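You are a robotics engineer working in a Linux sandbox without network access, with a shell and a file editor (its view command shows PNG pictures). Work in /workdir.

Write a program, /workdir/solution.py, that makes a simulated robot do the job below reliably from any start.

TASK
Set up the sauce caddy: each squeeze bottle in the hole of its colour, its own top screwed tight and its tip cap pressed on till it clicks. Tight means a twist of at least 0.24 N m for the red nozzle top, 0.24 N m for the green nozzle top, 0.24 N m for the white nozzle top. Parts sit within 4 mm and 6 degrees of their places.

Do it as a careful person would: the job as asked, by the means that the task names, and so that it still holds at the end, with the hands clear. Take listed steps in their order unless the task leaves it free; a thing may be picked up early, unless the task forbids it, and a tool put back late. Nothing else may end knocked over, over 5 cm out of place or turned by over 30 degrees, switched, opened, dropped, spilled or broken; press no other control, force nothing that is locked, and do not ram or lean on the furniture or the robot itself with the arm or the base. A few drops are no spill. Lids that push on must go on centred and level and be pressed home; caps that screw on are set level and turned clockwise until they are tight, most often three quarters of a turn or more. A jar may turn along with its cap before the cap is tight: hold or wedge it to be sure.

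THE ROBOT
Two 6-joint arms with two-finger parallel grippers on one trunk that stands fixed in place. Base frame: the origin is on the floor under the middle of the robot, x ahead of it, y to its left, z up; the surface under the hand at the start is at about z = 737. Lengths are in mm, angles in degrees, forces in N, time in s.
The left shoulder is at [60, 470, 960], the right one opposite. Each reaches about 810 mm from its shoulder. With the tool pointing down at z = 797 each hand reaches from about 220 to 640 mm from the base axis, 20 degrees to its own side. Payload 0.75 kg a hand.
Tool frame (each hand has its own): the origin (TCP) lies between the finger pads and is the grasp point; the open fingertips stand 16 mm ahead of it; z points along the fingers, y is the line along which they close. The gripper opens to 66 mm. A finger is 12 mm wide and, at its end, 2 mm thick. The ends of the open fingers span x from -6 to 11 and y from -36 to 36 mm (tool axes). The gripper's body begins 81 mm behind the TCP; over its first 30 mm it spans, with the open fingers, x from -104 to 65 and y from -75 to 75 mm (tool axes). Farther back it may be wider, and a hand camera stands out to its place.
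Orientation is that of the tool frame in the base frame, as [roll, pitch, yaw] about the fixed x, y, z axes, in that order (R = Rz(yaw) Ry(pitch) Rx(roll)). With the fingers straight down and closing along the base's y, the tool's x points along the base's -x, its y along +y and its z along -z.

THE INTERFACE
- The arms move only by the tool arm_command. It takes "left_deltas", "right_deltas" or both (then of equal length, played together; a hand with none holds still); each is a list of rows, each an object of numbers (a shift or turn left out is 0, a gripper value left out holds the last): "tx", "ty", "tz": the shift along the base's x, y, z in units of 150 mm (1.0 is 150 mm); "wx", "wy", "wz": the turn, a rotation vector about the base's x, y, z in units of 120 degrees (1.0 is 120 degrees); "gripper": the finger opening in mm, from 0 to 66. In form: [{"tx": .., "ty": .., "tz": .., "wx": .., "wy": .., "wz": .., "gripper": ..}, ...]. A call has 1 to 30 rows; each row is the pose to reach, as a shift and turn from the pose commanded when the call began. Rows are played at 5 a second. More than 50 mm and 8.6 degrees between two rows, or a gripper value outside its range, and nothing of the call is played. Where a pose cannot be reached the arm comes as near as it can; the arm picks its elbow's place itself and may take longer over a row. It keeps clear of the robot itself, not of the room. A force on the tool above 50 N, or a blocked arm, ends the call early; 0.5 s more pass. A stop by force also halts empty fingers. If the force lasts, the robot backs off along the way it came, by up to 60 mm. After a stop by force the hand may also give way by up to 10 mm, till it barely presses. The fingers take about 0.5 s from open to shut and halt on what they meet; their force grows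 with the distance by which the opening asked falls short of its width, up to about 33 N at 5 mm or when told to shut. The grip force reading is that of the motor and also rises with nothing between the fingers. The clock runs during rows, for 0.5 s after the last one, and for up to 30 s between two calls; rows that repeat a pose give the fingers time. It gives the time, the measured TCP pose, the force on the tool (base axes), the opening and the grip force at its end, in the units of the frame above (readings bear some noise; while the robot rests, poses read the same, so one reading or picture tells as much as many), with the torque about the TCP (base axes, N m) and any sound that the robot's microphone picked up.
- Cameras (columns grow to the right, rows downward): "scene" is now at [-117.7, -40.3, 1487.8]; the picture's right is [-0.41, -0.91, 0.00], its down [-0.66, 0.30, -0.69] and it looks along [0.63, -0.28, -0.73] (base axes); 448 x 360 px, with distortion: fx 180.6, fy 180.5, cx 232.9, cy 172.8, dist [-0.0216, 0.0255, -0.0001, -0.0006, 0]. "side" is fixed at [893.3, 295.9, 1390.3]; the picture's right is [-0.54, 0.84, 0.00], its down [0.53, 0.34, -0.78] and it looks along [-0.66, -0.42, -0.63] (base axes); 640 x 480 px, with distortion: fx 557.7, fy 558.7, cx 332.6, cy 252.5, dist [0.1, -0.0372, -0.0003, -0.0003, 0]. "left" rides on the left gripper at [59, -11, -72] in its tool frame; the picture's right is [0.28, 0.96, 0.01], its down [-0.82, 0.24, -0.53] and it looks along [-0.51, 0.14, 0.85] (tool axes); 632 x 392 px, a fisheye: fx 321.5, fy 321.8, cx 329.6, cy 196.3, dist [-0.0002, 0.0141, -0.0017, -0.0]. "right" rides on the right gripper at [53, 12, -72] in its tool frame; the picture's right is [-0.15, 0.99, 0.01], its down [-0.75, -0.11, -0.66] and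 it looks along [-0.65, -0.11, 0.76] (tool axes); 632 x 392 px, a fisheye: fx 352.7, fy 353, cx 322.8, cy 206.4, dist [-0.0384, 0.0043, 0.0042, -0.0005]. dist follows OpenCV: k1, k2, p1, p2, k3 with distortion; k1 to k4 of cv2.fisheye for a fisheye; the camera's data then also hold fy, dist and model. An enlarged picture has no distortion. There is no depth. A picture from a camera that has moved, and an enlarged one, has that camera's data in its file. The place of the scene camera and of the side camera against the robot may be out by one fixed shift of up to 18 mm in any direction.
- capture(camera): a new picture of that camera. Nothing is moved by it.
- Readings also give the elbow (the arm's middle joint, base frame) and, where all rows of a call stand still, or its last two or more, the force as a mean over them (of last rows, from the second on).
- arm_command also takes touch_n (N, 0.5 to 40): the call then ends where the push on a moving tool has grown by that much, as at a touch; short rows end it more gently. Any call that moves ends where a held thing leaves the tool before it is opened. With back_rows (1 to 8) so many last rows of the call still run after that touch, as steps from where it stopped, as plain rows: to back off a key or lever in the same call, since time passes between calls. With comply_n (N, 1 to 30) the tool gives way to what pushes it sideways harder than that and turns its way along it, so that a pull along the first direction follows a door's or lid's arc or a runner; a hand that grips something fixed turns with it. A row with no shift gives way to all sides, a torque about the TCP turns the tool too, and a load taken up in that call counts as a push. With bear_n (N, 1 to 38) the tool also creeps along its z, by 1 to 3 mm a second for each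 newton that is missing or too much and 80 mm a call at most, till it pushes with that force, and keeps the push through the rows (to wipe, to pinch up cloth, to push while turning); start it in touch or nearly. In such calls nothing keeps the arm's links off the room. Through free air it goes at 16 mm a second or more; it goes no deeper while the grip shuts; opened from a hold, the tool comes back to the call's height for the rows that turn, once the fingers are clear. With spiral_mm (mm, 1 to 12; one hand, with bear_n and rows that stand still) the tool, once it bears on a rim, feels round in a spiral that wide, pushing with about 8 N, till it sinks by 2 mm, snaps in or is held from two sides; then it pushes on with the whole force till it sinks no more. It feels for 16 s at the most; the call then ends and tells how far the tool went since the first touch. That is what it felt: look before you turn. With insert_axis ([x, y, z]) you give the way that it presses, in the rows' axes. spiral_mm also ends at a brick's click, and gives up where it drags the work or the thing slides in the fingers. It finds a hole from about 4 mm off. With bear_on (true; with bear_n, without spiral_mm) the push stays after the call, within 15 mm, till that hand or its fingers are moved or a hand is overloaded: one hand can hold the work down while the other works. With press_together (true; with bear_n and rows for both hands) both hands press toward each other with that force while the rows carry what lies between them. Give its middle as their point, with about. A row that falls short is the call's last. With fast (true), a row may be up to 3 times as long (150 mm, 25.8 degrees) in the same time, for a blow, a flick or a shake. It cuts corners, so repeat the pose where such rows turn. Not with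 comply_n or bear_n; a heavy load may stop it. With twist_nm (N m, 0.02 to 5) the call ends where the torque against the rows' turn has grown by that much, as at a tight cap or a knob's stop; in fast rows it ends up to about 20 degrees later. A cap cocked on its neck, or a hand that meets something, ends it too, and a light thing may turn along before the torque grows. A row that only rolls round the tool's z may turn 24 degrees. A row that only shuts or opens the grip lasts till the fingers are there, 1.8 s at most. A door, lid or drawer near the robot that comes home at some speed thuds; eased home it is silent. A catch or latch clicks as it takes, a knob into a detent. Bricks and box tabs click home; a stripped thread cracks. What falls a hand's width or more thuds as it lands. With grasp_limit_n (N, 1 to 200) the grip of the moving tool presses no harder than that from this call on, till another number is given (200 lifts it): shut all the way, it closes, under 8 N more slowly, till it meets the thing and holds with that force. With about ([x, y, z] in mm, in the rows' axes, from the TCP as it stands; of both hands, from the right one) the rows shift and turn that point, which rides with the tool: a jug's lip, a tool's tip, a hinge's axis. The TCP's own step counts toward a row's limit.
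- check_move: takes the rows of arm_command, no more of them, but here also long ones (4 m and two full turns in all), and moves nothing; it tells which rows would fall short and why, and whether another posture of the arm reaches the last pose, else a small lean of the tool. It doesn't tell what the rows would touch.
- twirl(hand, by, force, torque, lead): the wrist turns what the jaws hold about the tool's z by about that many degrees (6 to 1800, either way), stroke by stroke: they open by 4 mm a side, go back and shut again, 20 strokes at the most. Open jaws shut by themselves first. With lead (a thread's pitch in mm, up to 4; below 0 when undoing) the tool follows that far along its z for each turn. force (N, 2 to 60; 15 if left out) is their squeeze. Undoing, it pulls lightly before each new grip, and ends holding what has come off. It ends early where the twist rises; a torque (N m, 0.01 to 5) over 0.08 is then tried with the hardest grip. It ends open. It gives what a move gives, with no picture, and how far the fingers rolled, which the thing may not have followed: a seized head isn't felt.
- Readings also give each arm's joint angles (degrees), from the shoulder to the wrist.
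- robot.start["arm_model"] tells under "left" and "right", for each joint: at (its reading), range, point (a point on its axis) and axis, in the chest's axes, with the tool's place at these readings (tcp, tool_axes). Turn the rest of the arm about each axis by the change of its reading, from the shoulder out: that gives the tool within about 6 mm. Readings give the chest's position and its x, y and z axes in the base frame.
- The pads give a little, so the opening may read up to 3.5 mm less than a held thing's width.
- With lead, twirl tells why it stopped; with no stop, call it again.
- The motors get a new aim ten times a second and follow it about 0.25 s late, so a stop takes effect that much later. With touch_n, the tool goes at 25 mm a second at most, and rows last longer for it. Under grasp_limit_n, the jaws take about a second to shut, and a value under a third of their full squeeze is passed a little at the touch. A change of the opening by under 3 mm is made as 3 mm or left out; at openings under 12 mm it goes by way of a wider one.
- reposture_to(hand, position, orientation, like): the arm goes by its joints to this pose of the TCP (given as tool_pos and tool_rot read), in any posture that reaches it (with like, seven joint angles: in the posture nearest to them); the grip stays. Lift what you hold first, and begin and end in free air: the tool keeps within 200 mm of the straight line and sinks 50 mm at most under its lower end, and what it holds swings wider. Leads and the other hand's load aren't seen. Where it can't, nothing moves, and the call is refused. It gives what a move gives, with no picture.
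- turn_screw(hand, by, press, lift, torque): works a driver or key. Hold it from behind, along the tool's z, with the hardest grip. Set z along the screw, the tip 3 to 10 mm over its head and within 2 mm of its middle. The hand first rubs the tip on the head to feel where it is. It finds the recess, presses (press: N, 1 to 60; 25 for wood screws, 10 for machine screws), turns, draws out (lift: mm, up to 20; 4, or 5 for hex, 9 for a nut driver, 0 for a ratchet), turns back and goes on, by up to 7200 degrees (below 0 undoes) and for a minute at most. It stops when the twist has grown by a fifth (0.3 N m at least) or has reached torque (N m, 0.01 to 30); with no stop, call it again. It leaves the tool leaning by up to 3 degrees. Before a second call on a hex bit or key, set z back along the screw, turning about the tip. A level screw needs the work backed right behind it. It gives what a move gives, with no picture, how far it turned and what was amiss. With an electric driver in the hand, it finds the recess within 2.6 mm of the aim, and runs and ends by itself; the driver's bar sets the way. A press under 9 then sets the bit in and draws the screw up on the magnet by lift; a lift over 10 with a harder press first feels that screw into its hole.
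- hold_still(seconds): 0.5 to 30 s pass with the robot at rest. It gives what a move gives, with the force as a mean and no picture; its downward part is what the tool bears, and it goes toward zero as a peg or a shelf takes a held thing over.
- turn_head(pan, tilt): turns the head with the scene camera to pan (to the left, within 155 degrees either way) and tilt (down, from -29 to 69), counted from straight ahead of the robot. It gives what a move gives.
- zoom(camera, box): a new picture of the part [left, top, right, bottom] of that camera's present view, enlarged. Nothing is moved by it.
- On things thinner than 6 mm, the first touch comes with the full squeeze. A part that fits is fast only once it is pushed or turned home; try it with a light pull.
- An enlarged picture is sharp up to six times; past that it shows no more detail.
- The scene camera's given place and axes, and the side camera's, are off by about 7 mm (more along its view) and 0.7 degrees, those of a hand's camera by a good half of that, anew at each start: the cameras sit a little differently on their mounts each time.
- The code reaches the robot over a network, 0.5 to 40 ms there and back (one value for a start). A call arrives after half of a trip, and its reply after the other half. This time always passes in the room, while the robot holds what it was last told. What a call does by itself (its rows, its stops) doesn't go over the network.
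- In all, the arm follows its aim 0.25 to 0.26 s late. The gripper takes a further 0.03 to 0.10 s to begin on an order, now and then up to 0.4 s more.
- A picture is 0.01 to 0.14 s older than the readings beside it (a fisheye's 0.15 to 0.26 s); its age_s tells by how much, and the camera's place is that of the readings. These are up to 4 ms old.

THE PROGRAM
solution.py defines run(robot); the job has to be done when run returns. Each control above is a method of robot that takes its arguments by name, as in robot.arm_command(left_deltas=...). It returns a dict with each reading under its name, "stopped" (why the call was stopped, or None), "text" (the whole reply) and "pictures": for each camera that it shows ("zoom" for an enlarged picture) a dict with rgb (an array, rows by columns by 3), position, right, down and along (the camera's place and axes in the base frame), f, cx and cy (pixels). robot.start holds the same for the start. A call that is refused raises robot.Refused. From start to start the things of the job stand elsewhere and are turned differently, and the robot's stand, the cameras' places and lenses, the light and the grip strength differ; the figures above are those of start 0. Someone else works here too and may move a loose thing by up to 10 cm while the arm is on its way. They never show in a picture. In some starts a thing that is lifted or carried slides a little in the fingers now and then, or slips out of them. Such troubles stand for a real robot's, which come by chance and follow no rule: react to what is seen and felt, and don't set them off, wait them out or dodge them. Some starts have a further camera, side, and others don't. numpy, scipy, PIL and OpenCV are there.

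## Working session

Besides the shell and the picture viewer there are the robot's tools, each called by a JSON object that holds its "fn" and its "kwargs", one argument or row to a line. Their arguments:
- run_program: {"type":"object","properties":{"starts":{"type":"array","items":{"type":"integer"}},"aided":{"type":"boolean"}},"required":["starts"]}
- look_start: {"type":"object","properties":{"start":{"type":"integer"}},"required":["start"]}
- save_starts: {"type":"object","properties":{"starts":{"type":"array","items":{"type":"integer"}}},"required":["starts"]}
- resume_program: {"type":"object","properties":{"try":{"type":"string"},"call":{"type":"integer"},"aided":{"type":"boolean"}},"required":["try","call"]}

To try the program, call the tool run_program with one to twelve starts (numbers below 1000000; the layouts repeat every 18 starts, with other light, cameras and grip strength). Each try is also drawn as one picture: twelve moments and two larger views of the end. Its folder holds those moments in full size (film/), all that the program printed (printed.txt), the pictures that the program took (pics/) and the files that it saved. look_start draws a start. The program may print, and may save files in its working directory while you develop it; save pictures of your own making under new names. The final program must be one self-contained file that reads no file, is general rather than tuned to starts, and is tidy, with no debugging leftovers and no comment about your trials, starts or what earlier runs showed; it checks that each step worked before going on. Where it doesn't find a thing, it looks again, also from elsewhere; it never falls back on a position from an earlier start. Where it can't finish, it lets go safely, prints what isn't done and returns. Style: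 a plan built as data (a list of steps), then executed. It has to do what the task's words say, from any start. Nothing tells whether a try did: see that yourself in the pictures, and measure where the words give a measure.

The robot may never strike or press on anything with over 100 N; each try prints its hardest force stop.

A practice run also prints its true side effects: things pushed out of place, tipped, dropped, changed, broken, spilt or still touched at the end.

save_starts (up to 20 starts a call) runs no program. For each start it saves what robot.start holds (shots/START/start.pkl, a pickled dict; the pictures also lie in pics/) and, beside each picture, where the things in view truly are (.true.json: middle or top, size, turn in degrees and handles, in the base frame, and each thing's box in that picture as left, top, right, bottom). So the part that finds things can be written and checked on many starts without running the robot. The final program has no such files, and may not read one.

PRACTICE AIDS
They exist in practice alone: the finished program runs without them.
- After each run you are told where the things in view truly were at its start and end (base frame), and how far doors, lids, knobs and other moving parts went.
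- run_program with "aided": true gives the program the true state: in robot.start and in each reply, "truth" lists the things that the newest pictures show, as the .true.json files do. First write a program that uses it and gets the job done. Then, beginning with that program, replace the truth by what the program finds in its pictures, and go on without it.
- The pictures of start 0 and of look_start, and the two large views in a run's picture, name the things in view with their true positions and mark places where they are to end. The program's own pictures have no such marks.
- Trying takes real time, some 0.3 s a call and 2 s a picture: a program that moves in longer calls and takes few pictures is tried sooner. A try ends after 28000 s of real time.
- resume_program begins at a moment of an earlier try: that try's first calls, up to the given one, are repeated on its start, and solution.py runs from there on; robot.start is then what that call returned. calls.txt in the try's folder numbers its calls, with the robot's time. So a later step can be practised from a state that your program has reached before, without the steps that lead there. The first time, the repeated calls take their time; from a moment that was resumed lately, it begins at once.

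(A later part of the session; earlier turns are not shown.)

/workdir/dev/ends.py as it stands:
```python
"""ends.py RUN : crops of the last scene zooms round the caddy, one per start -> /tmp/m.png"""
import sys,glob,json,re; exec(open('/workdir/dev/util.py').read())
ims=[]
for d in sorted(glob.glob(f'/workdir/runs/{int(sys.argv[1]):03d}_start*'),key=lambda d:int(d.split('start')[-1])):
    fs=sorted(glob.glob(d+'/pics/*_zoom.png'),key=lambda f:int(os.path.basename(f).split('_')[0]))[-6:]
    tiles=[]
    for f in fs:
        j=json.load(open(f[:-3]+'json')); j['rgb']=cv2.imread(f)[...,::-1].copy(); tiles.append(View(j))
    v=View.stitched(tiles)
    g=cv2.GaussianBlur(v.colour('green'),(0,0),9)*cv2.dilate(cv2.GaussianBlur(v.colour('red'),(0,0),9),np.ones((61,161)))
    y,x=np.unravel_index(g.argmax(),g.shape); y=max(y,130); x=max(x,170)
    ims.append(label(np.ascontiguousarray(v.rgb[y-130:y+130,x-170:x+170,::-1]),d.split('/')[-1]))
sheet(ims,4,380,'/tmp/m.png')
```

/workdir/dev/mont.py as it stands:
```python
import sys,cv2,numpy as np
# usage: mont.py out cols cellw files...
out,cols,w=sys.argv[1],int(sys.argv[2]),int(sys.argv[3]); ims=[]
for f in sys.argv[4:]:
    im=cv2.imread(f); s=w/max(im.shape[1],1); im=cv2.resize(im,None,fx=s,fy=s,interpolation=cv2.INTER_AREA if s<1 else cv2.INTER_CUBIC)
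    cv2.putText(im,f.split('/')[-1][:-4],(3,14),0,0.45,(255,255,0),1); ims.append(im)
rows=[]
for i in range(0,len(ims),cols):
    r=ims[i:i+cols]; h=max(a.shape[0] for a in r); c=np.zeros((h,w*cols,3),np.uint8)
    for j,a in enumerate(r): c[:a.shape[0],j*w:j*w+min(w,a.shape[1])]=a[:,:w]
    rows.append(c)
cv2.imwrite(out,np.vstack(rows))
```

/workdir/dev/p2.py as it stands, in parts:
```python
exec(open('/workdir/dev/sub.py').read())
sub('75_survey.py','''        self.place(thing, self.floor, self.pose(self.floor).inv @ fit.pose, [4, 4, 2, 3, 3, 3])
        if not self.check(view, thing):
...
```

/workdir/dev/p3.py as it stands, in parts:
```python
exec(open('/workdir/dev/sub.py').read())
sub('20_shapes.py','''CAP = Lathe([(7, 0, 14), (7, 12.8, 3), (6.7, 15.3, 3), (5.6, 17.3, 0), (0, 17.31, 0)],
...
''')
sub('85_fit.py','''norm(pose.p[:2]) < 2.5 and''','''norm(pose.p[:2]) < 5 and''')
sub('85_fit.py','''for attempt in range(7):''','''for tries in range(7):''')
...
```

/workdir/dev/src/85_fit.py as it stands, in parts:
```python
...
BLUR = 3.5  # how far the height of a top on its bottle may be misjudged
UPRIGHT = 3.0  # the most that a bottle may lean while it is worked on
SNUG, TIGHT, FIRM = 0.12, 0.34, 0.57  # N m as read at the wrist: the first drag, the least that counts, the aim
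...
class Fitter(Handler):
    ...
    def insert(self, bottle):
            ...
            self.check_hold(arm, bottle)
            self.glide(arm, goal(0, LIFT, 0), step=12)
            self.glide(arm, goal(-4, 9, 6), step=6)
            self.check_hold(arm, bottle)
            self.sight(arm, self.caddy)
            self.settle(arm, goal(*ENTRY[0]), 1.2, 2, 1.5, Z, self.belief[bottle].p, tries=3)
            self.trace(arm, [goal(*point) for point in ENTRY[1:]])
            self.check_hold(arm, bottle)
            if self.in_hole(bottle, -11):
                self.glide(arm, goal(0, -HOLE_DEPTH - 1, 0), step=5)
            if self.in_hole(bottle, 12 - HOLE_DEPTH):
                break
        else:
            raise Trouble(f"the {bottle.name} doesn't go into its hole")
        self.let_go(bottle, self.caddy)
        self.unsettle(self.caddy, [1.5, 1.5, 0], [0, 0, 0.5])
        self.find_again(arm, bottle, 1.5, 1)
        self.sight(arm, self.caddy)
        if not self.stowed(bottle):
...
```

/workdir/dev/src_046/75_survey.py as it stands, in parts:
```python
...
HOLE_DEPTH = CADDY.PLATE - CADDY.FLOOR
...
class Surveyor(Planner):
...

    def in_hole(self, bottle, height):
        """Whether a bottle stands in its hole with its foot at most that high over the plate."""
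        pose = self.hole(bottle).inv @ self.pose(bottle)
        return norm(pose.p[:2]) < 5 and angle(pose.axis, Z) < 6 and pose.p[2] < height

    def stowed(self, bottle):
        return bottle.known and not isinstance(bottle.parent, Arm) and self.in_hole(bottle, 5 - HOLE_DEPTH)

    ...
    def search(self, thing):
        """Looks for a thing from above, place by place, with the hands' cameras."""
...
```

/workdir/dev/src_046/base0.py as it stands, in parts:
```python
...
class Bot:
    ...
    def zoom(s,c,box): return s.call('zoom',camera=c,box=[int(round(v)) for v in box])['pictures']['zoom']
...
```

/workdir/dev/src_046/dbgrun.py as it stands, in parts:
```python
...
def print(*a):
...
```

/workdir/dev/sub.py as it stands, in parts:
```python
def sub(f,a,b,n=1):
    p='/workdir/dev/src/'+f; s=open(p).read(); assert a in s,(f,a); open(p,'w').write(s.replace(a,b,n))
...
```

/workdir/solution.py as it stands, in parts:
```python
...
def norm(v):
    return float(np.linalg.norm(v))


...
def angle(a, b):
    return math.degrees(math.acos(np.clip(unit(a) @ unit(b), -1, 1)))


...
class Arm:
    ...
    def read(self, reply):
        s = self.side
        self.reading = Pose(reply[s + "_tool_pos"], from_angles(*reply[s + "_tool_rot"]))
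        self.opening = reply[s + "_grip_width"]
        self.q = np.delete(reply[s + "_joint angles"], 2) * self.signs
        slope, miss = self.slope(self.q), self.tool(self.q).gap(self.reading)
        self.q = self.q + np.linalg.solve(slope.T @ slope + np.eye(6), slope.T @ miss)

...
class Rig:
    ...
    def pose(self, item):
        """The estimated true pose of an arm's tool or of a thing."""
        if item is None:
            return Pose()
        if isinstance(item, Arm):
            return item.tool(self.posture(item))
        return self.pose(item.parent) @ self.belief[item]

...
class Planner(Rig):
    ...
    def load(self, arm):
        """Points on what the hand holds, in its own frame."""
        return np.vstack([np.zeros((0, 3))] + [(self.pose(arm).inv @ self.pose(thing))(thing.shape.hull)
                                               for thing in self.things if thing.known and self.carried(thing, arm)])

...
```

{"fn": "resume_program", "kwargs": {
  "try": "046_start104",
  "call": 410,
  "aided": true
}}

```text
start 104: the program ran to its end; ended at 567 s after 2 calls; force stops 0; side effects: sauce green is still touched; picture: runs/049_start104/film.png
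truly, at the start (base frame, mm): wooden sauce caddy middle [533.0, -21.0, 773.0], turned 108.0 degrees; red squeeze bottle middle [343.0, 221.0, 806.0], turned 30.0 degrees; green squeeze bottle middle [378.0, 324.0, 806.0], turned 163.0 degrees; white squeeze bottle middle [464.0, 240.0, 806.0], turned -165.0 degrees; red nozzle top middle [373.0, 101.0, 764.0], turned -111.0 degrees; red tip cap middle [548.0, -296.0, 747.0], turned 160.0 degrees; green nozzle top middle [446.0, -265.0, 764.0], turned -41.0 degrees; green tip cap middle [625.0, -316.0, 747.0], turned 34.0 degrees; white nozzle top middle [441.0, -25.0, 764.0], turned 149.0 degrees; white tip cap middle [328.0, -68.0, 747.0], turned 55.0 degrees; yellow drying board middle [456.0, 24.0, 735.0], turned -79.0 degrees
truly, at the end (base frame, mm): wooden sauce caddy middle [529.0, -17.0, 781.0], turned 107.0 degrees; red squeeze bottle middle [343.0, 221.0, 806.0], turned 30.0 degrees; green squeeze bottle middle [519.0, -20.0, 855.0], turned 148.0 degrees; white squeeze bottle middle [464.0, 240.0, 806.0], turned -165.0 degrees; red nozzle top middle [373.0, 101.0, 764.0], turned -111.0 degrees; red tip cap middle [548.0, -295.0, 747.0], turned 72.0 degrees; green nozzle top middle [521.0, -22.0, 931.0], turned 164.0 degrees; green tip cap middle [521.0, -23.0, 953.0], turned -32.0 degrees; white nozzle top middle [441.0, -25.0, 764.0], turned 149.0 degrees; white tip cap middle [329.0, -69.0, 747.0], turned -33.0 degrees; yellow drying board middle [456.0, 24.0, 735.0], turned -79.0 degrees; sauce caddy leaflet middle [802.0, 37.0, 863.0], turned -74.0 degrees
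time_s: 566.6
left_tool_pos: [524.1, -18.3, 892.9]
left_tool_rot: [-175.2, 39.5, 116.2]
left_force: [6.5, -6.4, -14.0]
left_torque: [-0.24, -0.3, 0.14]
left_grip_width: 52.0
left_grip_force: 33.0
left_joint angles: [40.9, 49.6, 0.0, 52.4, 26.9, 45.7, -38.0]
left_elbow: [262.0, 295.0, 1109.1]
right_tool_pos: [302.3, -427.7, 1131.4]
right_tool_rot: [180.0, 1.2, -170.8]
right_force: [7.1, 1.3, 4.3]
right_torque: [0.03, -0.29, -0.04]
right_grip_width: 40.2
right_grip_force: 0.0
right_joint angles: [9.9, -20.6, 0.0, 97.3, 0.0, 102.2, 0.7]
right_elbow: [11.1, -479.0, 1261.9]
left joints allow a turn about the tool's z of: [130.0, -210.0]
chest position: [0.2, 0.1, 960.0]
chest axes: [[1.0, 0.0, -0.0001], [0.0, 1.0, 0.0], [0.0001, 0.0, 1.0]]
head pan, tilt: [0.1, 52.0]
[('wooden sauce caddy', [529.0, -17.0, 781.0], 3, 107.0), ('green squeeze bottle', [519.0, -20.0, 855.0], 2, 148.0), ('sauce caddy leaflet', [802.0, 37.0, 863.0], 0, -74.0)]
```

```bash
cd /workdir && cp dev/solution_046.py solution.py; ls runs/049_start104/pics | tr '\n' ' '; python3 - <<'E'
import glob,os
L=[l.split() for l in open('runs/046_start104/calls.txt')]
calls=[int(l[0]) for l in L if l[3] in('capture','zoom')]
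fs=sorted([f for f in glob.glob('runs/046_start104/pics/*.png') if not os.path.basename(f).startswith('000')],key=lambda f:int(os.path.basename(f).split('_')[0]))
print(len(calls),len(fs))
m=dict(zip(calls,fs)); sel=[m[c] for c in (406,409,411,415,423)]
print(sel)
import json
for c in (402,406,409,411,414,415,423,431,435): print(c,json.load(open(m[c][:-3]+'json'))['position'])
os.system('python3 dev/mont.py /tmp/m.png 3 480 '+' '.join(sel+glob.glob('runs/049_start104/pics/*zoom.png')))
E
```

```text
450_left.json 450_left.png 451_zoom.json 451_zoom.png 431 431
['runs/046_start104/pics/444_left.png', 'runs/046_start104/pics/447_left.png', 'runs/046_start104/pics/449_left.png', 'runs/046_start104/pics/453_left.png', 'runs/046_start104/pics/462_left.png']
402 [405.1, 50.9, 951.9]
406 [484.3, 56.2, 912.7]
409 [485.3, 50.9, 888.8]
411 [485.6, 52.8, 912.8]
414 [484.7, 54.5, 906.9]
415 [484.9, 54.7, 908.2]
423 [490.1, 52.1, 930.9]
431 [482.7, 58.1, 913.1]
435 [487.7, 51.0, 894.7]
```

View /tmp/m.png

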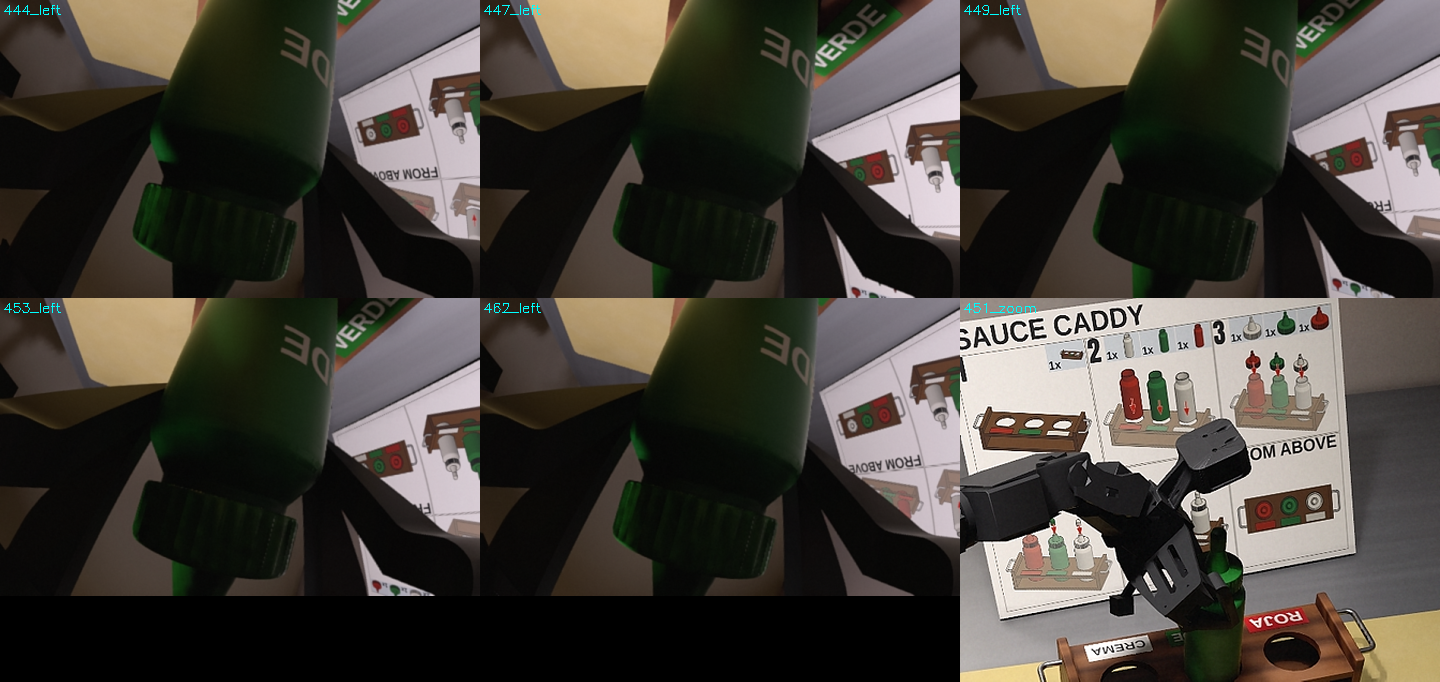

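```bash
cd /workdir && python3 - <<'E'
import glob,re,math
R=[]
for f in glob.glob('runs/04[1-7]_*/log.txt')+glob.glob('runs/035_*/log.txt'):
    for l in open(f):
        m=re.search(r'#(\d+).*F (\[.*?\]) hole \[\s*(\S+)\s+(\S+)\s+(\S+?)\s*\] lean (\S+)',l)
        if m: R.append((round(math.hypot(float(m[3]),float(m[4])),1),float(m[5]),float(m[6]),f.split('/')[1][1:].replace('_start','/'),m[1],m[2]))
deep=[r for r in R if r[1]<-8]
print(len(R),len(deep))
print('lateral',*sorted(deep,reverse=True)[:7],sep='\n')
print('lean',*sorted(deep,key=lambda r:-r[2])[:4],sep='\n')
print('shallow',*sorted([r for r in R if r[1]>-12.5],key=lambda r:r[1]),sep='\n')
E
```

```text
121 119
lateral
(5.9, -23.3, 0.5, '41/69', '862', '[-4.6, -3.8, 2.0]')
(5.9, -24.9, 0.7, '35/50', '378', '[-11.1, 10.4, 1.9]')
(5.8, -26.0, 0.9, '45/89', '547', '[-4.6, -2.6, 2.4]')
(5.8, -27.3, 1.0, '45/86', '382', '[-8.3, 8.9, 0.9]')
(5.6, -23.7, 0.8, '45/89', '536', '[-2.6, -2.6, 1.8]')
(5.2, -24.6, 1.2, '47/98', '496', '[-9.9, 6.5, 0.5]')
(5.0, -20.4, 0.6, '47/94', '859', '[-4.7, 0.2, 2.1]')
lean
(4.5, -26.1, 1.4, '45/80', '759', '[-3.1, 2.4, 2.9]')
(5.2, -24.6, 1.2, '47/98', '496', '[-9.9, 6.5, 0.5]')
(4.1, -23.8, 1.0, '41/73', '570', '[-9.7, 11.4, 1.2]')
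(2.2, -14.3, 1.0, '41/71', '819', '[-9.2, -13.6, 3.1]')
shallow
(3.8, -5.4, 1.6, '41/71', '728', '[-5.8, 7.4, 8.3]')
(6.8, -1.2, 2.6, '41/71', '806', '[-9.8, -14.1, 11.4]')
```

```bash
cd /workdir && python3 - <<'E'
exec(open('/workdir/dev/sub.py').read())
sub('75_survey.py','''    def in_hole(self, bottle, height):
''','''    def in_hole(self, bottle, height, slack):
''')
sub('75_survey.py','''        return norm(pose.p[:2]) < 5 and angle(pose.axis, Z) < 6 and pose.p[2] < height
''','''        return norm(pose.p[:2]) < slack and angle(pose.axis, Z) < 6 and pose.p[2] < height
''')
sub('75_survey.py','self.in_hole(bottle, 5 - HOLE_DEPTH)','self.in_hole(bottle, 5 - HOLE_DEPTH, 5)')
sub('85_fit.py','self.in_hole(bottle, -11)','self.in_hole(bottle, -11, DRAG)')
sub('85_fit.py','self.in_hole(bottle, 12 - HOLE_DEPTH)','self.in_hole(bottle, 12 - HOLE_DEPTH, DRAG)')
sub('85_fit.py','''UPRIGHT = 3.0  #''','''DRAG = 12.0  # how far an entering bottle may take the caddy along
UPRIGHT = 3.0  #''')
E
grep -n "in_hole" dev/src/[0-9d]*.py dev/mock.py | cut -c1-150; dev/build.sh final; STARTS="3 14" timeout 400 dev/mockall.sh; dev/build.sh final; awk 'length>120' solution.py | wc -l; diff dev/solution_046.py solution.py; rm -rf dev/src_050; cp -r dev/src dev/src_050; cp solution.py dev/solution_050.py
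```

```text
dev/src/75_survey.py:33:    def in_hole(self, bottle, height, slack):
dev/src/75_survey.py:39:        return bottle.known and not isinstance(bottle.parent, Arm) and self.in_hole(bottle, 5 - HOLE_DEPTH, 5)
dev/src/85_fit.py:191:            if self.in_hole(bottle, -11, DRAG):
dev/src/85_fit.py:193:            if self.in_hole(bottle, 12 - HOLE_DEPTH, DRAG):
2383 solution.py
3  cpu 59s robot 911s calls [516, 8] | shift red bottle | shift green top | all three bottles stand in the caddy, closed and capped
14  cpu 139s robot 939s calls [532, 8] | shift white cap | shift white top | shift red top | all three bottles stand in the caddy, closed and capped
2383 solution.py
0
1391c1391
<     def in_hole(self, bottle, height):
---
>     def in_hole(self, bottle, height, slack):
1394c1394
<         return norm(pose.p[:2]) < 5 and angle(pose.axis, Z) < 6 and pose.p[2] < height
---
>         return norm(pose.p[:2]) < slack and angle(pose.axis, Z) < 6 and pose.p[2] < height
1397c1397
<         return bottle.known and not isinstance(bottle.parent, Arm) and self.in_hole(bottle, 5 - HOLE_DEPTH)
---
>         return bottle.known and not isinstance(bottle.parent, Arm) and self.in_hole(bottle, 5 - HOLE_DEPTH, 5)
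1930a1931
> DRAG = 12.0  # how far an entering bottle may take the caddy along
1953a1955,1958
>             if tries in (2, 5) and base.shape is BOTTLE:
>                 self.glide(arm, goal(joint.mouth + LIFT))
>                 self.peer(arm, base)
>                 self.glide(arm, goal(joint.mouth + LIFT), step=12)
2110c2115
<             if self.in_hole(bottle, -11):
---
>             if self.in_hole(bottle, -11, DRAG):
2112c2117
<             if self.in_hole(bottle, 12 - HOLE_DEPTH):
---
>             if self.in_hole(bottle, 12 - HOLE_DEPTH, DRAG):
```

{"fn": "run_program", "kwargs": {
  "starts": [96,97,100,101,106,107,109,112,113,116,117,122]
}}

```text
start 96: the program ran to its end; ended at 1398 s after 1039 calls; force stops 0; side effects: none; picture: runs/050_start96/film.png
truly, at the start (base frame, mm): wooden sauce caddy middle [485.0, 50.0, 784.0], turned -70.0 degrees; red squeeze bottle middle [299.0, 123.0, 817.0], turned 175.0 degrees; green squeeze bottle middle [342.0, -80.0, 817.0], turned -143.0 degrees; white squeeze bottle middle [274.0, 412.0, 817.0], turned 65.0 degrees; red nozzle top middle [479.0, -282.0, 774.0], turned -71.0 degrees; red tip cap middle [629.0, -244.0, 758.0], turned 51.0 degrees; green nozzle top middle [432.0, -89.0, 774.0], turned 12.0 degrees; green tip cap middle [349.0, -172.0, 758.0], turned -15.0 degrees; white nozzle top middle [592.0, -132.0, 774.0], turned 101.0 degrees; white tip cap middle [426.0, -216.0, 758.0], turned -129.0 degrees; yellow drying board middle [416.0, 52.0, 746.0], turned -75.0 degrees; sauce caddy leaflet middle [701.0, 201.0, 873.0], turned -87.0 degrees
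truly, at the end (base frame, mm): wooden sauce caddy middle [482.0, 51.0, 784.0], turned -70.0 degrees; red squeeze bottle middle [465.0, 131.0, 825.0], turned -161.0 degrees; green squeeze bottle middle [493.0, 54.0, 825.0], turned -121.0 degrees; white squeeze bottle middle [520.0, -22.0, 825.0], turned -108.0 degrees; red nozzle top middle [465.0, 131.0, 901.0], turned 165.0 degrees; red tip cap middle [465.0, 131.0, 923.0], turned -25.0 degrees; green nozzle top middle [493.0, 54.0, 901.0], turned -135.0 degrees; green tip cap middle [493.0, 54.0, 923.0], turned -90.0 degrees; white nozzle top middle [520.0, -22.0, 901.0], turned -57.0 degrees; white tip cap middle [520.0, -22.0, 923.0], turned -137.0 degrees
learn how the arms truly stand
find the green parts
get the red parts clear of the caddy
get the green parts clear of the caddy
get the white parts clear of the caddy
prepare the green top and cap
stand the green bottle at a work place
hold the green bottle
set the green top on
screw the green top tight
set the green cap on
press the green cap home
put the green bottle into its hole
prepare the red top and cap
stand the red bottle at a work place
hold the red bottle
set the red top on
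screw the red top tight
set the red cap on
press the red cap home
put the red bottle into its hole
prepare the white top and cap
stand the white bottle at a work place
hold the white bottle
set the white top on
screw the white top tight
set the white cap on
press the white cap home
put the white bottle into its hole
clear the hands and look the work over
all three bottles stand in the caddy, closed and capped

start 97: the program ran to its end; ended at 1496 s after 1097 calls; force stops 0; side effects: none; picture: runs/050_start97/film.png
truly, at the start (base frame, mm): wooden sauce caddy middle [497.0, 43.0, 782.0], turned -80.0 degrees; red squeeze bottle middle [363.0, 416.0, 815.0], turned -75.0 degrees; green squeeze bottle middle [333.0, 11.0, 815.0], turned -134.0 degrees; white squeeze bottle middle [520.0, 305.0, 815.0], turned -142.0 degrees; red nozzle top middle [365.0, -299.0, 773.0], turned -152.0 degrees; red tip cap middle [491.0, -291.0, 756.0], turned 58.0 degrees; green nozzle top middle [316.0, -156.0, 773.0], turned 159.0 degrees; green tip cap middle [347.0, -238.0, 756.0], turned 55.0 degrees; white nozzle top middle [292.0, 110.0, 773.0], turned -8.0 degrees; white tip cap middle [544.0, -191.0, 756.0], turned 102.0 degrees; yellow drying board middle [422.0, 47.0, 744.0], turned -86.0 degrees
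truly, at the end (base frame, mm): wooden sauce caddy middle [496.0, 43.0, 782.0], turned -80.0 degrees; red squeeze bottle middle [493.0, 124.0, 823.0], turned -11.0 degrees; green squeeze bottle middle [508.0, 44.0, 823.0], turned -134.0 degrees; white squeeze bottle middle [521.0, -35.0, 823.0], turned 155.0 degrees; red nozzle top middle [493.0, 124.0, 900.0], turned 85.0 degrees; red tip cap middle [493.0, 124.0, 922.0], turned -24.0 degrees; green nozzle top middle [508.0, 44.0, 900.0], turned -8.0 degrees; green tip cap middle [508.0, 44.0, 922.0], turned -68.0 degrees; white nozzle top middle [521.0, -35.0, 900.0], turned -169.0 degrees; white tip cap middle [521.0, -35.0, 922.0], turned -98.0 degrees
learn how the arms truly stand
find the white parts
get the red parts clear of the caddy
get the green parts clear of the caddy
get the white parts clear of the caddy
prepare the green top and cap
stand the green bottle at a work place
hold the green bottle
set the green top on
screw the green top tight
set the green cap on
press the green cap home
put the green bottle into its hole
prepare the red top and cap
stand the red bottle at a work place
hold the red bottle
set the red top on
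screw the red top tight
set the red cap on
press the red cap home
put the red bottle into its hole
stand the white bottle at a work place
hold the white bottle
set the white top on
screw the white top tight
set the white cap on
trouble: the white cap is not where it should be
prepare the white top and cap
stand the white bottle at a work place
hold the white bottle
set the white cap on
press the white cap home
put the white bottle into its hole
clear the hands and look the work over
all three bottles stand in the caddy, closed and capped

start 100: the program ran to its end; ended at 1533 s after 1171 calls; force stops 0; side effects: none; picture: runs/050_start100/film.png
truly, at the start (base frame, mm): wooden sauce caddy middle [545.0, -32.0, 781.0], turned -92.0 degrees; red squeeze bottle middle [576.0, 306.0, 814.0], turned -24.0 degrees; green squeeze bottle middle [534.0, 192.0, 814.0], turned -145.0 degrees; white squeeze bottle middle [385.0, 124.0, 814.0], turned -20.0 degrees; red nozzle top middle [303.0, -308.0, 771.0], turned -36.0 degrees; red tip cap middle [505.0, -436.0, 755.0], turned -83.0 degrees; green nozzle top middle [546.0, -281.0, 771.0], turned 18.0 degrees; green tip cap middle [406.0, -312.0, 755.0], turned -121.0 degrees; white nozzle top middle [357.0, -52.0, 771.0], turned -111.0 degrees; white tip cap middle [369.0, -116.0, 755.0], turned -145.0 degrees; yellow drying board middle [480.0, -31.0, 743.0], turned -100.0 degrees
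truly, at the end (base frame, mm): wooden sauce caddy middle [543.0, -31.0, 781.0], turned -92.0 degrees; red squeeze bottle middle [556.0, 51.0, 822.0], turned -96.0 degrees; green squeeze bottle middle [553.0, -32.0, 822.0], turned 146.0 degrees; white squeeze bottle middle [552.0, -114.0, 822.0], turned -46.0 degrees; red nozzle top middle [556.0, 51.0, 898.0], turned -179.0 degrees; red tip cap middle [556.0, 51.0, 920.0], turned -9.0 degrees; green nozzle top middle [553.0, -32.0, 898.0], turned -98.0 degrees; green tip cap middle [553.0, -32.0, 920.0], turned -103.0 degrees; white nozzle top middle [552.0, -114.0, 898.0], turned 74.0 degrees; white tip cap middle [552.0, -114.0, 920.0], turned -108.0 degrees
learn how the arms truly stand
get the red parts clear of the caddy
get the green parts clear of the caddy
get the white parts clear of the caddy
prepare the green top and cap
stand the green bottle at a work place
trouble: the green bottle sits badly in the fingers
stand the green bottle at a work place
hold the green bottle
set the green top on
screw the green top tight
set the green cap on
press the green cap home
put the green bottle into its hole
prepare the red top and cap
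stand the red bottle at a work place
hold the red bottle
set the red top on
screw the red top tight
set the red cap on
press the red cap home
put the red bottle into its hole
prepare the white top and cap
stand the white bottle at a work place
hold the white bottle
set the white top on
screw the white top tight
set the white cap on
press the white cap home
put the white bottle into its hole
clear the hands and look the work over
all three bottles stand in the caddy, closed and capped

start 101: the program ran to its end; ended at 1562 s after 1098 calls; force stops 0; side effects: none; picture: runs/050_start101/film.png
truly, at the start (base frame, mm): wooden sauce caddy middle [562.0, -38.0, 779.0], turned -96.0 degrees; red squeeze bottle middle [374.0, 87.0, 812.0], turned 147.0 degrees; green squeeze bottle middle [406.0, 160.0, 812.0], turned 125.0 degrees; white squeeze bottle middle [477.0, 296.0, 812.0], turned 144.0 degrees; red nozzle top middle [334.0, -162.0, 770.0], turned 139.0 degrees; red tip cap middle [548.0, -398.0, 753.0], turned 22.0 degrees; green nozzle top middle [404.0, -304.0, 770.0], turned 176.0 degrees; green tip cap middle [464.0, -294.0, 753.0], turned 162.0 degrees; white nozzle top middle [373.0, -6.0, 770.0], turned -129.0 degrees; white tip cap middle [383.0, -395.0, 753.0], turned 56.0 degrees; yellow drying board middle [476.0, -43.0, 741.0], turned -95.0 degrees
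truly, at the end (base frame, mm): wooden sauce caddy middle [562.0, -37.0, 779.0], turned -96.0 degrees; red squeeze bottle middle [581.0, 42.0, 820.0], turned -175.0 degrees; green squeeze bottle middle [574.0, -37.0, 820.0], turned 140.0 degrees; white squeeze bottle middle [563.0, -119.0, 820.0], turned 146.0 degrees; red nozzle top middle [581.0, 42.0, 897.0], turned 19.0 degrees; red tip cap middle [581.0, 42.0, 919.0], turned -70.0 degrees; green nozzle top middle [574.0, -37.0, 897.0], turned 1.0 degrees; green tip cap middle [574.0, -37.0, 919.0], turned -153.0 degrees; white nozzle top middle [563.0, -119.0, 897.0], turned 25.0 degrees; white tip cap middle [563.0, -119.0, 919.0], turned -158.0 degrees
learn how the arms truly stand
find the green parts
get the red parts clear of the caddy
get the green parts clear of the caddy
get the white parts clear of the caddy
prepare the green top and cap
stand the green bottle at a work place
hold the green bottle
set the green top on
screw the green top tight
set the green cap on
press the green cap home
put the green bottle into its hole
prepare the red top and cap
stand the red bottle at a work place
hold the red bottle
set the red top on
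screw the red top tight
set the red cap on
press the red cap home
put the red bottle into its hole
prepare the white top and cap
stand the white bottle at a work place
hold the white bottle
set the white top on
screw the white top tight
set the white cap on
press the white cap home
put the white bottle into its hole
clear the hands and look the work over
all three bottles stand in the caddy, closed and capped

start 106: the program ran to its end; ended at 1781 s after 1266 calls; force stops 0; side effects: none; picture: runs/050_start106/film.png
truly, at the start (base frame, mm): wooden sauce caddy middle [493.0, 62.0, 779.0], turned -71.0 degrees; red squeeze bottle middle [309.0, 399.0, 812.0], turned 23.0 degrees; green squeeze bottle middle [293.0, 238.0, 812.0], turned 177.0 degrees; white squeeze bottle middle [323.0, 154.0, 812.0], turned 154.0 degrees; red nozzle top middle [528.0, -222.0, 770.0], turned -157.0 degrees; red tip cap middle [315.0, -94.0, 753.0], turned -28.0 degrees; green nozzle top middle [328.0, 59.0, 770.0], turned -70.0 degrees; green tip cap middle [581.0, -290.0, 753.0], turned 167.0 degrees; white nozzle top middle [552.0, -145.0, 770.0], turned -144.0 degrees; white tip cap middle [624.0, -195.0, 743.0], turned -148.0 degrees; yellow drying board middle [434.0, 76.0, 741.0], turned -86.0 degrees
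truly, at the end (base frame, mm): wooden sauce caddy middle [494.0, 64.0, 779.0], turned -71.0 degrees; red squeeze bottle middle [478.0, 144.0, 820.0], turned -7.0 degrees; green squeeze bottle middle [504.0, 66.0, 820.0], turned -102.0 degrees; white squeeze bottle middle [531.0, -9.0, 820.0], turned 115.0 degrees; red nozzle top middle [478.0, 144.0, 897.0], turned 70.0 degrees; red tip cap middle [478.0, 144.0, 919.0], turned -16.0 degrees; green nozzle top middle [504.0, 66.0, 897.0], turned 169.0 degrees; green tip cap middle [504.0, 66.0, 919.0], turned -82.0 degrees; white nozzle top middle [531.0, -9.0, 897.0], turned 44.0 degrees; white tip cap middle [531.0, -9.0, 919.0], turned -174.0 degrees
learn how the arms truly stand
get the red parts clear of the caddy
get the green parts clear of the caddy
get the white parts clear of the caddy
prepare the green top and cap
stand the green bottle at a work place
hold the green bottle
set the green top on
screw the green top tight
set the green cap on
press the green cap home
put the green bottle into its hole
prepare the red top and cap
stand the red bottle at a work place
hold the red bottle
set the red top on
screw the red top tight
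set the red cap on
press the red cap home
put the red bottle into its hole
prepare the white top and cap
stand the white bottle at a work place
hold the white bottle
set the white top on
screw the white top tight
set the white cap on
press the white cap home
put the white bottle into its hole
clear the hands and look the work over
all three bottles stand in the caddy, closed and capped

start 107: the program ran to its end; ended at 1477 s after 1111 calls; force stops 0; side effects: none; picture: runs/050_start107/film.png
truly, at the start (base frame, mm): wooden sauce caddy middle [513.0, -151.0, 779.0], turned -100.0 degrees; red squeeze bottle middle [518.0, 111.0, 812.0], turned -179.0 degrees; green squeeze bottle middle [517.0, 268.0, 812.0], turned 151.0 degrees; white squeeze bottle middle [364.0, -44.0, 812.0], turned 146.0 degrees; red nozzle top middle [391.0, -161.0, 770.0], turned -160.0 degrees; red tip cap middle [232.0, -340.0, 753.0], turned 154.0 degrees; green nozzle top middle [490.0, -392.0, 770.0], turned -125.0 degrees; green tip cap middle [326.0, -332.0, 753.0], turned 168.0 degrees; white nozzle top middle [251.0, -426.0, 770.0], turned 176.0 degrees; white tip cap middle [276.0, -363.0, 753.0], turned 130.0 degrees; yellow drying board middle [431.0, -124.0, 741.0], turned -104.0 degrees; sauce caddy leaflet middle [748.0, -219.0, 869.0], turned -94.0 degrees
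truly, at the end (base frame, mm): wooden sauce caddy middle [509.0, -155.0, 779.0], turned -101.0 degrees; red squeeze bottle middle [535.0, -77.0, 820.0], turned -165.0 degrees; green squeeze bottle middle [518.0, -156.0, 820.0], turned 137.0 degrees; white squeeze bottle middle [505.0, -237.0, 820.0], turned 123.0 degrees; red nozzle top middle [535.0, -77.0, 897.0], turned 99.0 degrees; red tip cap middle [535.0, -77.0, 919.0], turned -72.0 degrees; green nozzle top middle [519.0, -156.0, 897.0], turned 86.0 degrees; green tip cap middle [519.0, -156.0, 919.0], turned -153.0 degrees; white nozzle top middle [505.0, -237.0, 897.0], turned -88.0 degrees; white tip cap middle [505.0, -237.0, 919.0], turned -171.0 degrees
learn how the arms truly stand
get the red parts clear of the caddy
get the green parts clear of the caddy
get the white parts clear of the caddy
prepare the green top and cap
stand the green bottle at a work place
hold the green bottle
set the green top on
screw the green top tight
set the green cap on
press the green cap home
put the green bottle into its hole
prepare the red top and cap
stand the red bottle at a work place
hold the red bottle
set the red top on
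screw the red top tight
set the red cap on
press the red cap home
put the red bottle into its hole
prepare the white top and cap
stand the white bottle at a work place
hold the white bottle
set the white top on
screw the white top tight
set the white cap on
press the white cap home
put the white bottle into its hole
clear the hands and look the work over
all three bottles stand in the caddy, closed and capped

start 109: the program ran to its end; ended at 1482 s after 1097 calls; force stops 0; side effects: none; picture: runs/050_start109/film.png
truly, at the start (base frame, mm): wooden sauce caddy middle [532.0, 32.0, 780.0], turned -107.0 degrees; red squeeze bottle middle [444.0, 402.0, 813.0], turned -144.0 degrees; green squeeze bottle middle [620.0, 261.0, 813.0], turned -2.0 degrees; white squeeze bottle middle [370.0, 118.0, 813.0], turned 8.0 degrees; red nozzle top middle [316.0, -344.0, 771.0], turned -127.0 degrees; red tip cap middle [444.0, -285.0, 754.0], turned 6.0 degrees; green nozzle top middle [378.0, -3.0, 771.0], turned -90.0 degrees; green tip cap middle [343.0, -176.0, 754.0], turned 180.0 degrees; white nozzle top middle [622.0, -207.0, 767.0], turned -128.0 degrees; white tip cap middle [506.0, -247.0, 754.0], turned -4.0 degrees; yellow drying board middle [467.0, 31.0, 742.0], turned -93.0 degrees
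truly, at the end (base frame, mm): wooden sauce caddy middle [531.0, 33.0, 780.0], turned -107.0 degrees; red squeeze bottle middle [565.0, 107.0, 821.0], turned -128.0 degrees; green squeeze bottle middle [541.0, 29.0, 821.0], turned -41.0 degrees; white squeeze bottle middle [518.0, -49.0, 821.0], turned -19.0 degrees; red nozzle top middle [565.0, 107.0, 898.0], turned 65.0 degrees; red tip cap middle [565.0, 107.0, 920.0], turned -40.0 degrees; green nozzle top middle [541.0, 29.0, 898.0], turned 97.0 degrees; green tip cap middle [541.0, 29.0, 920.0], turned -147.0 degrees; white nozzle top middle [518.0, -49.0, 898.0], turned 30.0 degrees; white tip cap middle [518.0, -49.0, 920.0], turned -63.0 degrees
learn how the arms truly stand
get the red parts clear of the caddy
get the green parts clear of the caddy
get the white parts clear of the caddy
prepare the green top and cap
stand the green bottle at a work place
hold the green bottle
set the green top on
screw the green top tight
set the green cap on
press the green cap home
put the green bottle into its hole
prepare the red top and cap
stand the red bottle at a work place
hold the red bottle
set the red top on
screw the red top tight
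set the red cap on
press the red cap home
put the red bottle into its hole
prepare the white top and cap
stand the white bottle at a work place
hold the white bottle
set the white top on
screw the white top tight
set the white cap on
press the white cap home
put the white bottle into its hole
clear the hands and look the work over
all three bottles stand in the caddy, closed and capped

start 112: the program ran to its end; ended at 1707 s after 1176 calls; force stops 0; side effects: none; picture: runs/050_start112/film.png
truly, at the start (base frame, mm): wooden sauce caddy middle [453.0, 301.0, 776.0], turned -72.0 degrees; red squeeze bottle middle [318.0, 264.0, 809.0], turned 78.0 degrees; green squeeze bottle middle [238.0, 264.0, 809.0], turned -120.0 degrees; white squeeze bottle middle [307.0, 153.0, 809.0], turned -131.0 degrees; red nozzle top middle [301.0, 22.0, 767.0], turned 93.0 degrees; red tip cap middle [606.0, -274.0, 750.0], turned -74.0 degrees; green nozzle top middle [385.0, -238.0, 767.0], turned -41.0 degrees; green tip cap middle [344.0, -218.0, 750.0], turned 87.0 degrees; white nozzle top middle [577.0, -127.0, 767.0], turned -153.0 degrees; white tip cap middle [305.0, -90.0, 750.0], turned -92.0 degrees; yellow drying board middle [418.0, 56.0, 738.0], turned -80.0 degrees; brown carton back bottom flap middle [324.0, -15.0, 602.0], turned to 0.0 degrees (shut 90.0, open 0.0); sauce caddy leaflet middle [708.0, 105.0, 866.0], turned -84.0 degrees
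truly, at the end (base frame, mm): wooden sauce caddy middle [450.0, 301.0, 776.0], turned -72.0 degrees; red squeeze bottle middle [435.0, 381.0, 817.0], turned 74.0 degrees; green squeeze bottle middle [460.0, 303.0, 817.0], turned -96.0 degrees; white squeeze bottle middle [486.0, 228.0, 817.0], turned 53.0 degrees; red nozzle top middle [435.0, 381.0, 894.0], turned -57.0 degrees; red tip cap middle [435.0, 381.0, 916.0], turned 17.0 degrees; green nozzle top middle [460.0, 303.0, 894.0], turned -168.0 degrees; green tip cap middle [460.0, 303.0, 916.0], turned -11.0 degrees; white nozzle top middle [486.0, 228.0, 894.0], turned 177.0 degrees; white tip cap middle [486.0, 228.0, 916.0], turned 17.0 degrees
truly, parts that move: brown carton back bottom flap turns from 90 (shut) to 0 (open) degrees: 0 at the start, 0 to 0 on the way, 0 at the end
learn how the arms truly stand
find the green parts
get the red parts clear of the caddy
get the green parts clear of the caddy
get the white parts clear of the caddy
prepare the green top and cap
stand the green bottle at a work place
hold the green bottle
set the green top on
screw the green top tight
set the green cap on
press the green cap home
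put the green bottle into its hole
prepare the red top and cap
stand the red bottle at a work place
hold the red bottle
set the red top on
screw the red top tight
set the red cap on
press the red cap home
put the red bottle into its hole
prepare the white top and cap
stand the white bottle at a work place
hold the white bottle
set the white top on
screw the white top tight
set the white cap on
press the white cap home
put the white bottle into its hole
clear the hands and look the work over
all three bottles stand in the caddy, closed and capped

start 113: the program ran to its end; ended at 1804 s after 1329 calls; force stops 0; side effects: none; picture: runs/050_start113/film.png
truly, at the start (base frame, mm): wooden sauce caddy middle [537.0, 62.0, 782.0], turned -58.0 degrees; red squeeze bottle middle [509.0, 282.0, 815.0], turned 155.0 degrees; green squeeze bottle middle [312.0, 218.0, 815.0], turned -120.0 degrees; white squeeze bottle middle [368.0, 137.0, 815.0], turned 25.0 degrees; red nozzle top middle [420.0, -151.0, 772.0], turned 1.0 degrees; red tip cap middle [358.0, -44.0, 756.0], turned 168.0 degrees; green nozzle top middle [508.0, -261.0, 772.0], turned -116.0 degrees; green tip cap middle [687.0, -239.0, 756.0], turned -105.0 degrees; white nozzle top middle [407.0, 46.0, 772.0], turned -170.0 degrees; white tip cap middle [672.0, -204.0, 756.0], turned -139.0 degrees; yellow drying board middle [486.0, 52.0, 744.0], turned -77.0 degrees
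truly, at the end (base frame, mm): wooden sauce caddy middle [536.0, 64.0, 782.0], turned -58.0 degrees; red squeeze bottle middle [503.0, 138.0, 823.0], turned 163.0 degrees; green squeeze bottle middle [545.0, 68.0, 823.0], turned -70.0 degrees; white squeeze bottle middle [589.0, 2.0, 823.0], turned 43.0 degrees; red nozzle top middle [503.0, 138.0, 900.0], turned -167.0 degrees; red tip cap middle [503.0, 138.0, 922.0], turned -109.0 degrees; green nozzle top middle [545.0, 68.0, 900.0], turned 117.0 degrees; green tip cap middle [545.0, 68.0, 922.0], turned -98.0 degrees; white nozzle top middle [589.0, 2.0, 900.0], turned -104.0 degrees; white tip cap middle [589.0, 2.0, 922.0], turned -158.0 degrees
learn how the arms truly stand
get the red parts clear of the caddy
get the green parts clear of the caddy
get the white parts clear of the caddy
prepare the green top and cap
stand the green bottle at a work place
hold the green bottle
set the green top on
screw the green top tight
set the green cap on
trouble: the green cap is not where it should be
prepare the green top and cap
stand the green bottle at a work place
hold the green bottle
set the green cap on
press the green cap home
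put the green bottle into its hole
prepare the red top and cap
stand the red bottle at a work place
hold the red bottle
set the red top on
screw the red top tight
set the red cap on
press the red cap home
put the red bottle into its hole
prepare the white top and cap
stand the white bottle at a work place
hold the white bottle
set the white top on
screw the white top tight
set the white cap on
press the white cap home
put the white bottle into its hole
clear the hands and look the work over
all three bottles stand in the caddy, closed and capped

start 116: the program ran to its end; ended at 1739 s after 1192 calls; force stops 0; side effects: none; picture: runs/050_start116/film.png
truly, at the start (base frame, mm): wooden sauce caddy middle [501.0, 45.0, 783.0], turned -94.0 degrees; red squeeze bottle middle [321.0, 226.0, 816.0], turned 90.0 degrees; green squeeze bottle middle [387.0, 314.0, 816.0], turned -123.0 degrees; white squeeze bottle middle [353.0, 392.0, 816.0], turned -141.0 degrees; red nozzle top middle [306.0, -30.0, 773.0], turned -25.0 degrees; red tip cap middle [525.0, -140.0, 757.0], turned -144.0 degrees; green nozzle top middle [463.0, -195.0, 773.0], turned 0.0 degrees; green tip cap middle [540.0, -203.0, 757.0], turned 164.0 degrees; white nozzle top middle [292.0, 84.0, 773.0], turned 124.0 degrees; white tip cap middle [492.0, -286.0, 757.0], turned 106.0 degrees; yellow drying board middle [412.0, 69.0, 745.0], turned -89.0 degrees
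truly, at the end (base frame, mm): wooden sauce caddy middle [498.0, 48.0, 783.0], turned -95.0 degrees; red squeeze bottle middle [516.0, 127.0, 824.0], turned -166.0 degrees; green squeeze bottle middle [509.0, 46.0, 824.0], turned -30.0 degrees; white squeeze bottle middle [502.0, -33.0, 824.0], turned -170.0 degrees; red nozzle top middle [516.0, 127.0, 900.0], turned -171.0 degrees; red tip cap middle [516.0, 127.0, 922.0], turned -77.0 degrees; green nozzle top middle [509.0, 46.0, 900.0], turned -126.0 degrees; green tip cap middle [509.0, 46.0, 922.0], turned -14.0 degrees; white nozzle top middle [502.0, -33.0, 900.0], turned -46.0 degrees; white tip cap middle [502.0, -33.0, 922.0], turned -132.0 degrees
learn how the arms truly stand
get the red parts clear of the caddy
get the green parts clear of the caddy
get the white parts clear of the caddy
prepare the green top and cap
stand the green bottle at a work place
hold the green bottle
set the green top on
screw the green top tight
set the green cap on
press the green cap home
put the green bottle into its hole
stand the red bottle at a work place
hold the red bottle
set the red top on
trouble: the red top is not where it should be
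prepare the red top and cap
stand the red bottle at a work place
hold the red bottle
set the red top on
screw the red top tight
set the red cap on
press the red cap home
put the red bottle into its hole
prepare the white top and cap
stand the white bottle at a work place
hold the white bottle
set the white top on
screw the white top tight
set the white cap on
press the white cap home
put the white bottle into its hole
clear the hands and look the work over
all three bottles stand in the caddy, closed and capped

start 117: the program ran to its end; ended at 1742 s after 1174 calls; force stops 0; side effects: none; picture: runs/050_start117/film.png
truly, at the start (base frame, mm): wooden sauce caddy middle [505.0, 67.0, 778.0], turned 91.0 degrees; red squeeze bottle middle [471.0, 459.0, 811.0], turned -159.0 degrees; green squeeze bottle middle [576.0, 328.0, 811.0], turned -51.0 degrees; white squeeze bottle middle [384.0, 181.0, 811.0], turned 55.0 degrees; red nozzle top middle [327.0, -104.0, 768.0], turned -77.0 degrees; red tip cap middle [362.0, 23.0, 752.0], turned -18.0 degrees; green nozzle top middle [407.0, -301.0, 768.0], turned 77.0 degrees; green tip cap middle [339.0, -264.0, 752.0], turned -102.0 degrees; white nozzle top middle [375.0, 65.0, 768.0], turned 8.0 degrees; white tip cap middle [547.0, -262.0, 752.0], turned -73.0 degrees; yellow drying board middle [450.0, 102.0, 740.0], turned -89.0 degrees
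truly, at the end (base frame, mm): wooden sauce caddy middle [504.0, 68.0, 778.0], turned 92.0 degrees; red squeeze bottle middle [497.0, -15.0, 819.0], turned 111.0 degrees; green squeeze bottle middle [493.0, 68.0, 819.0], turned -125.0 degrees; white squeeze bottle middle [492.0, 150.0, 819.0], turned 29.0 degrees; red nozzle top middle [497.0, -15.0, 895.0], turned 77.0 degrees; red tip cap middle [497.0, -15.0, 917.0], turned -19.0 degrees; green nozzle top middle [493.0, 68.0, 895.0], turned -75.0 degrees; green tip cap middle [493.0, 68.0, 917.0], turned -164.0 degrees; white nozzle top middle [492.0, 150.0, 895.0], turned 148.0 degrees; white tip cap middle [492.0, 150.0, 917.0], turned 20.0 degrees
learn how the arms truly stand
get the red parts clear of the caddy
get the green parts clear of the caddy
get the white parts clear of the caddy
prepare the green top and cap
stand the green bottle at a work place
hold the green bottle
set the green top on
screw the green top tight
hold the green bottle
set the green cap on
press the green cap home
put the green bottle into its hole
prepare the red top and cap
stand the red bottle at a work place
hold the red bottle
set the red top on
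screw the red top tight
set the red cap on
press the red cap home
put the red bottle into its hole
prepare the white top and cap
stand the white bottle at a work place
hold the white bottle
set the white top on
screw the white top tight
set the white cap on
press the white cap home
put the white bottle into its hole
clear the hands and look the work over
all three bottles stand in the caddy, closed and capped

start 122: the program ran to its end; ended at 1526 s after 1079 calls; force stops 0; side effects: none; picture: runs/050_start122/film.png
truly, at the start (base frame, mm): wooden sauce caddy middle [533.0, -21.0, 773.0], turned 108.0 degrees; red squeeze bottle middle [343.0, 221.0, 806.0], turned 30.0 degrees; green squeeze bottle middle [378.0, 324.0, 806.0], turned 163.0 degrees; white squeeze bottle middle [464.0, 240.0, 806.0], turned -165.0 degrees; red nozzle top middle [373.0, 101.0, 764.0], turned -111.0 degrees; red tip cap middle [548.0, -296.0, 747.0], turned 160.0 degrees; green nozzle top middle [446.0, -265.0, 764.0], turned -41.0 degrees; green tip cap middle [625.0, -316.0, 747.0], turned 34.0 degrees; white nozzle top middle [441.0, -25.0, 764.0], turned 149.0 degrees; white tip cap middle [328.0, -68.0, 747.0], turned 55.0 degrees; yellow drying board middle [456.0, 24.0, 735.0], turned -79.0 degrees
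truly, at the end (base frame, mm): wooden sauce caddy middle [531.0, -21.0, 773.0], turned 107.0 degrees; red squeeze bottle middle [547.0, -102.0, 814.0], turned -61.0 degrees; green squeeze bottle middle [523.0, -26.0, 814.0], turned -119.0 degrees; white squeeze bottle middle [498.0, 53.0, 814.0], turned -177.0 degrees; red nozzle top middle [547.0, -102.0, 891.0], turned 33.0 degrees; red tip cap middle [547.0, -102.0, 913.0], turned -130.0 degrees; green nozzle top middle [523.0, -26.0, 891.0], turned 165.0 degrees; green tip cap middle [523.0, -26.0, 913.0], turned -20.0 degrees; white nozzle top middle [498.0, 53.0, 891.0], turned -70.0 degrees; white tip cap middle [498.0, 53.0, 913.0], turned -79.0 degrees
learn how the arms truly stand
get the red parts clear of the caddy
get the green parts clear of the caddy
get the white parts clear of the caddy
prepare the green top and cap
stand the green bottle at a work place
hold the green bottle
set the green top on
screw the green top tight
set the green cap on
press the green cap home
put the green bottle into its hole
prepare the red top and cap
stand the red bottle at a work place
hold the red bottle
set the red top on
screw the red top tight
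set the red cap on
press the red cap home
put the red bottle into its hole
stand the white bottle at a work place
hold the white bottle
set the white top on
screw the white top tight
set the white cap on
press the white cap home
put the white bottle into its hole
clear the hands and look the work over
all three bottles stand in the caddy, closed and capped
```

```bash
cd /workdir; cmp solution.py dev/solution_050.py && cmp solution.py runs/050_start96/solution.py && echo same; timeout 200 python3 dev/ends.py 50
```

```text
same
```

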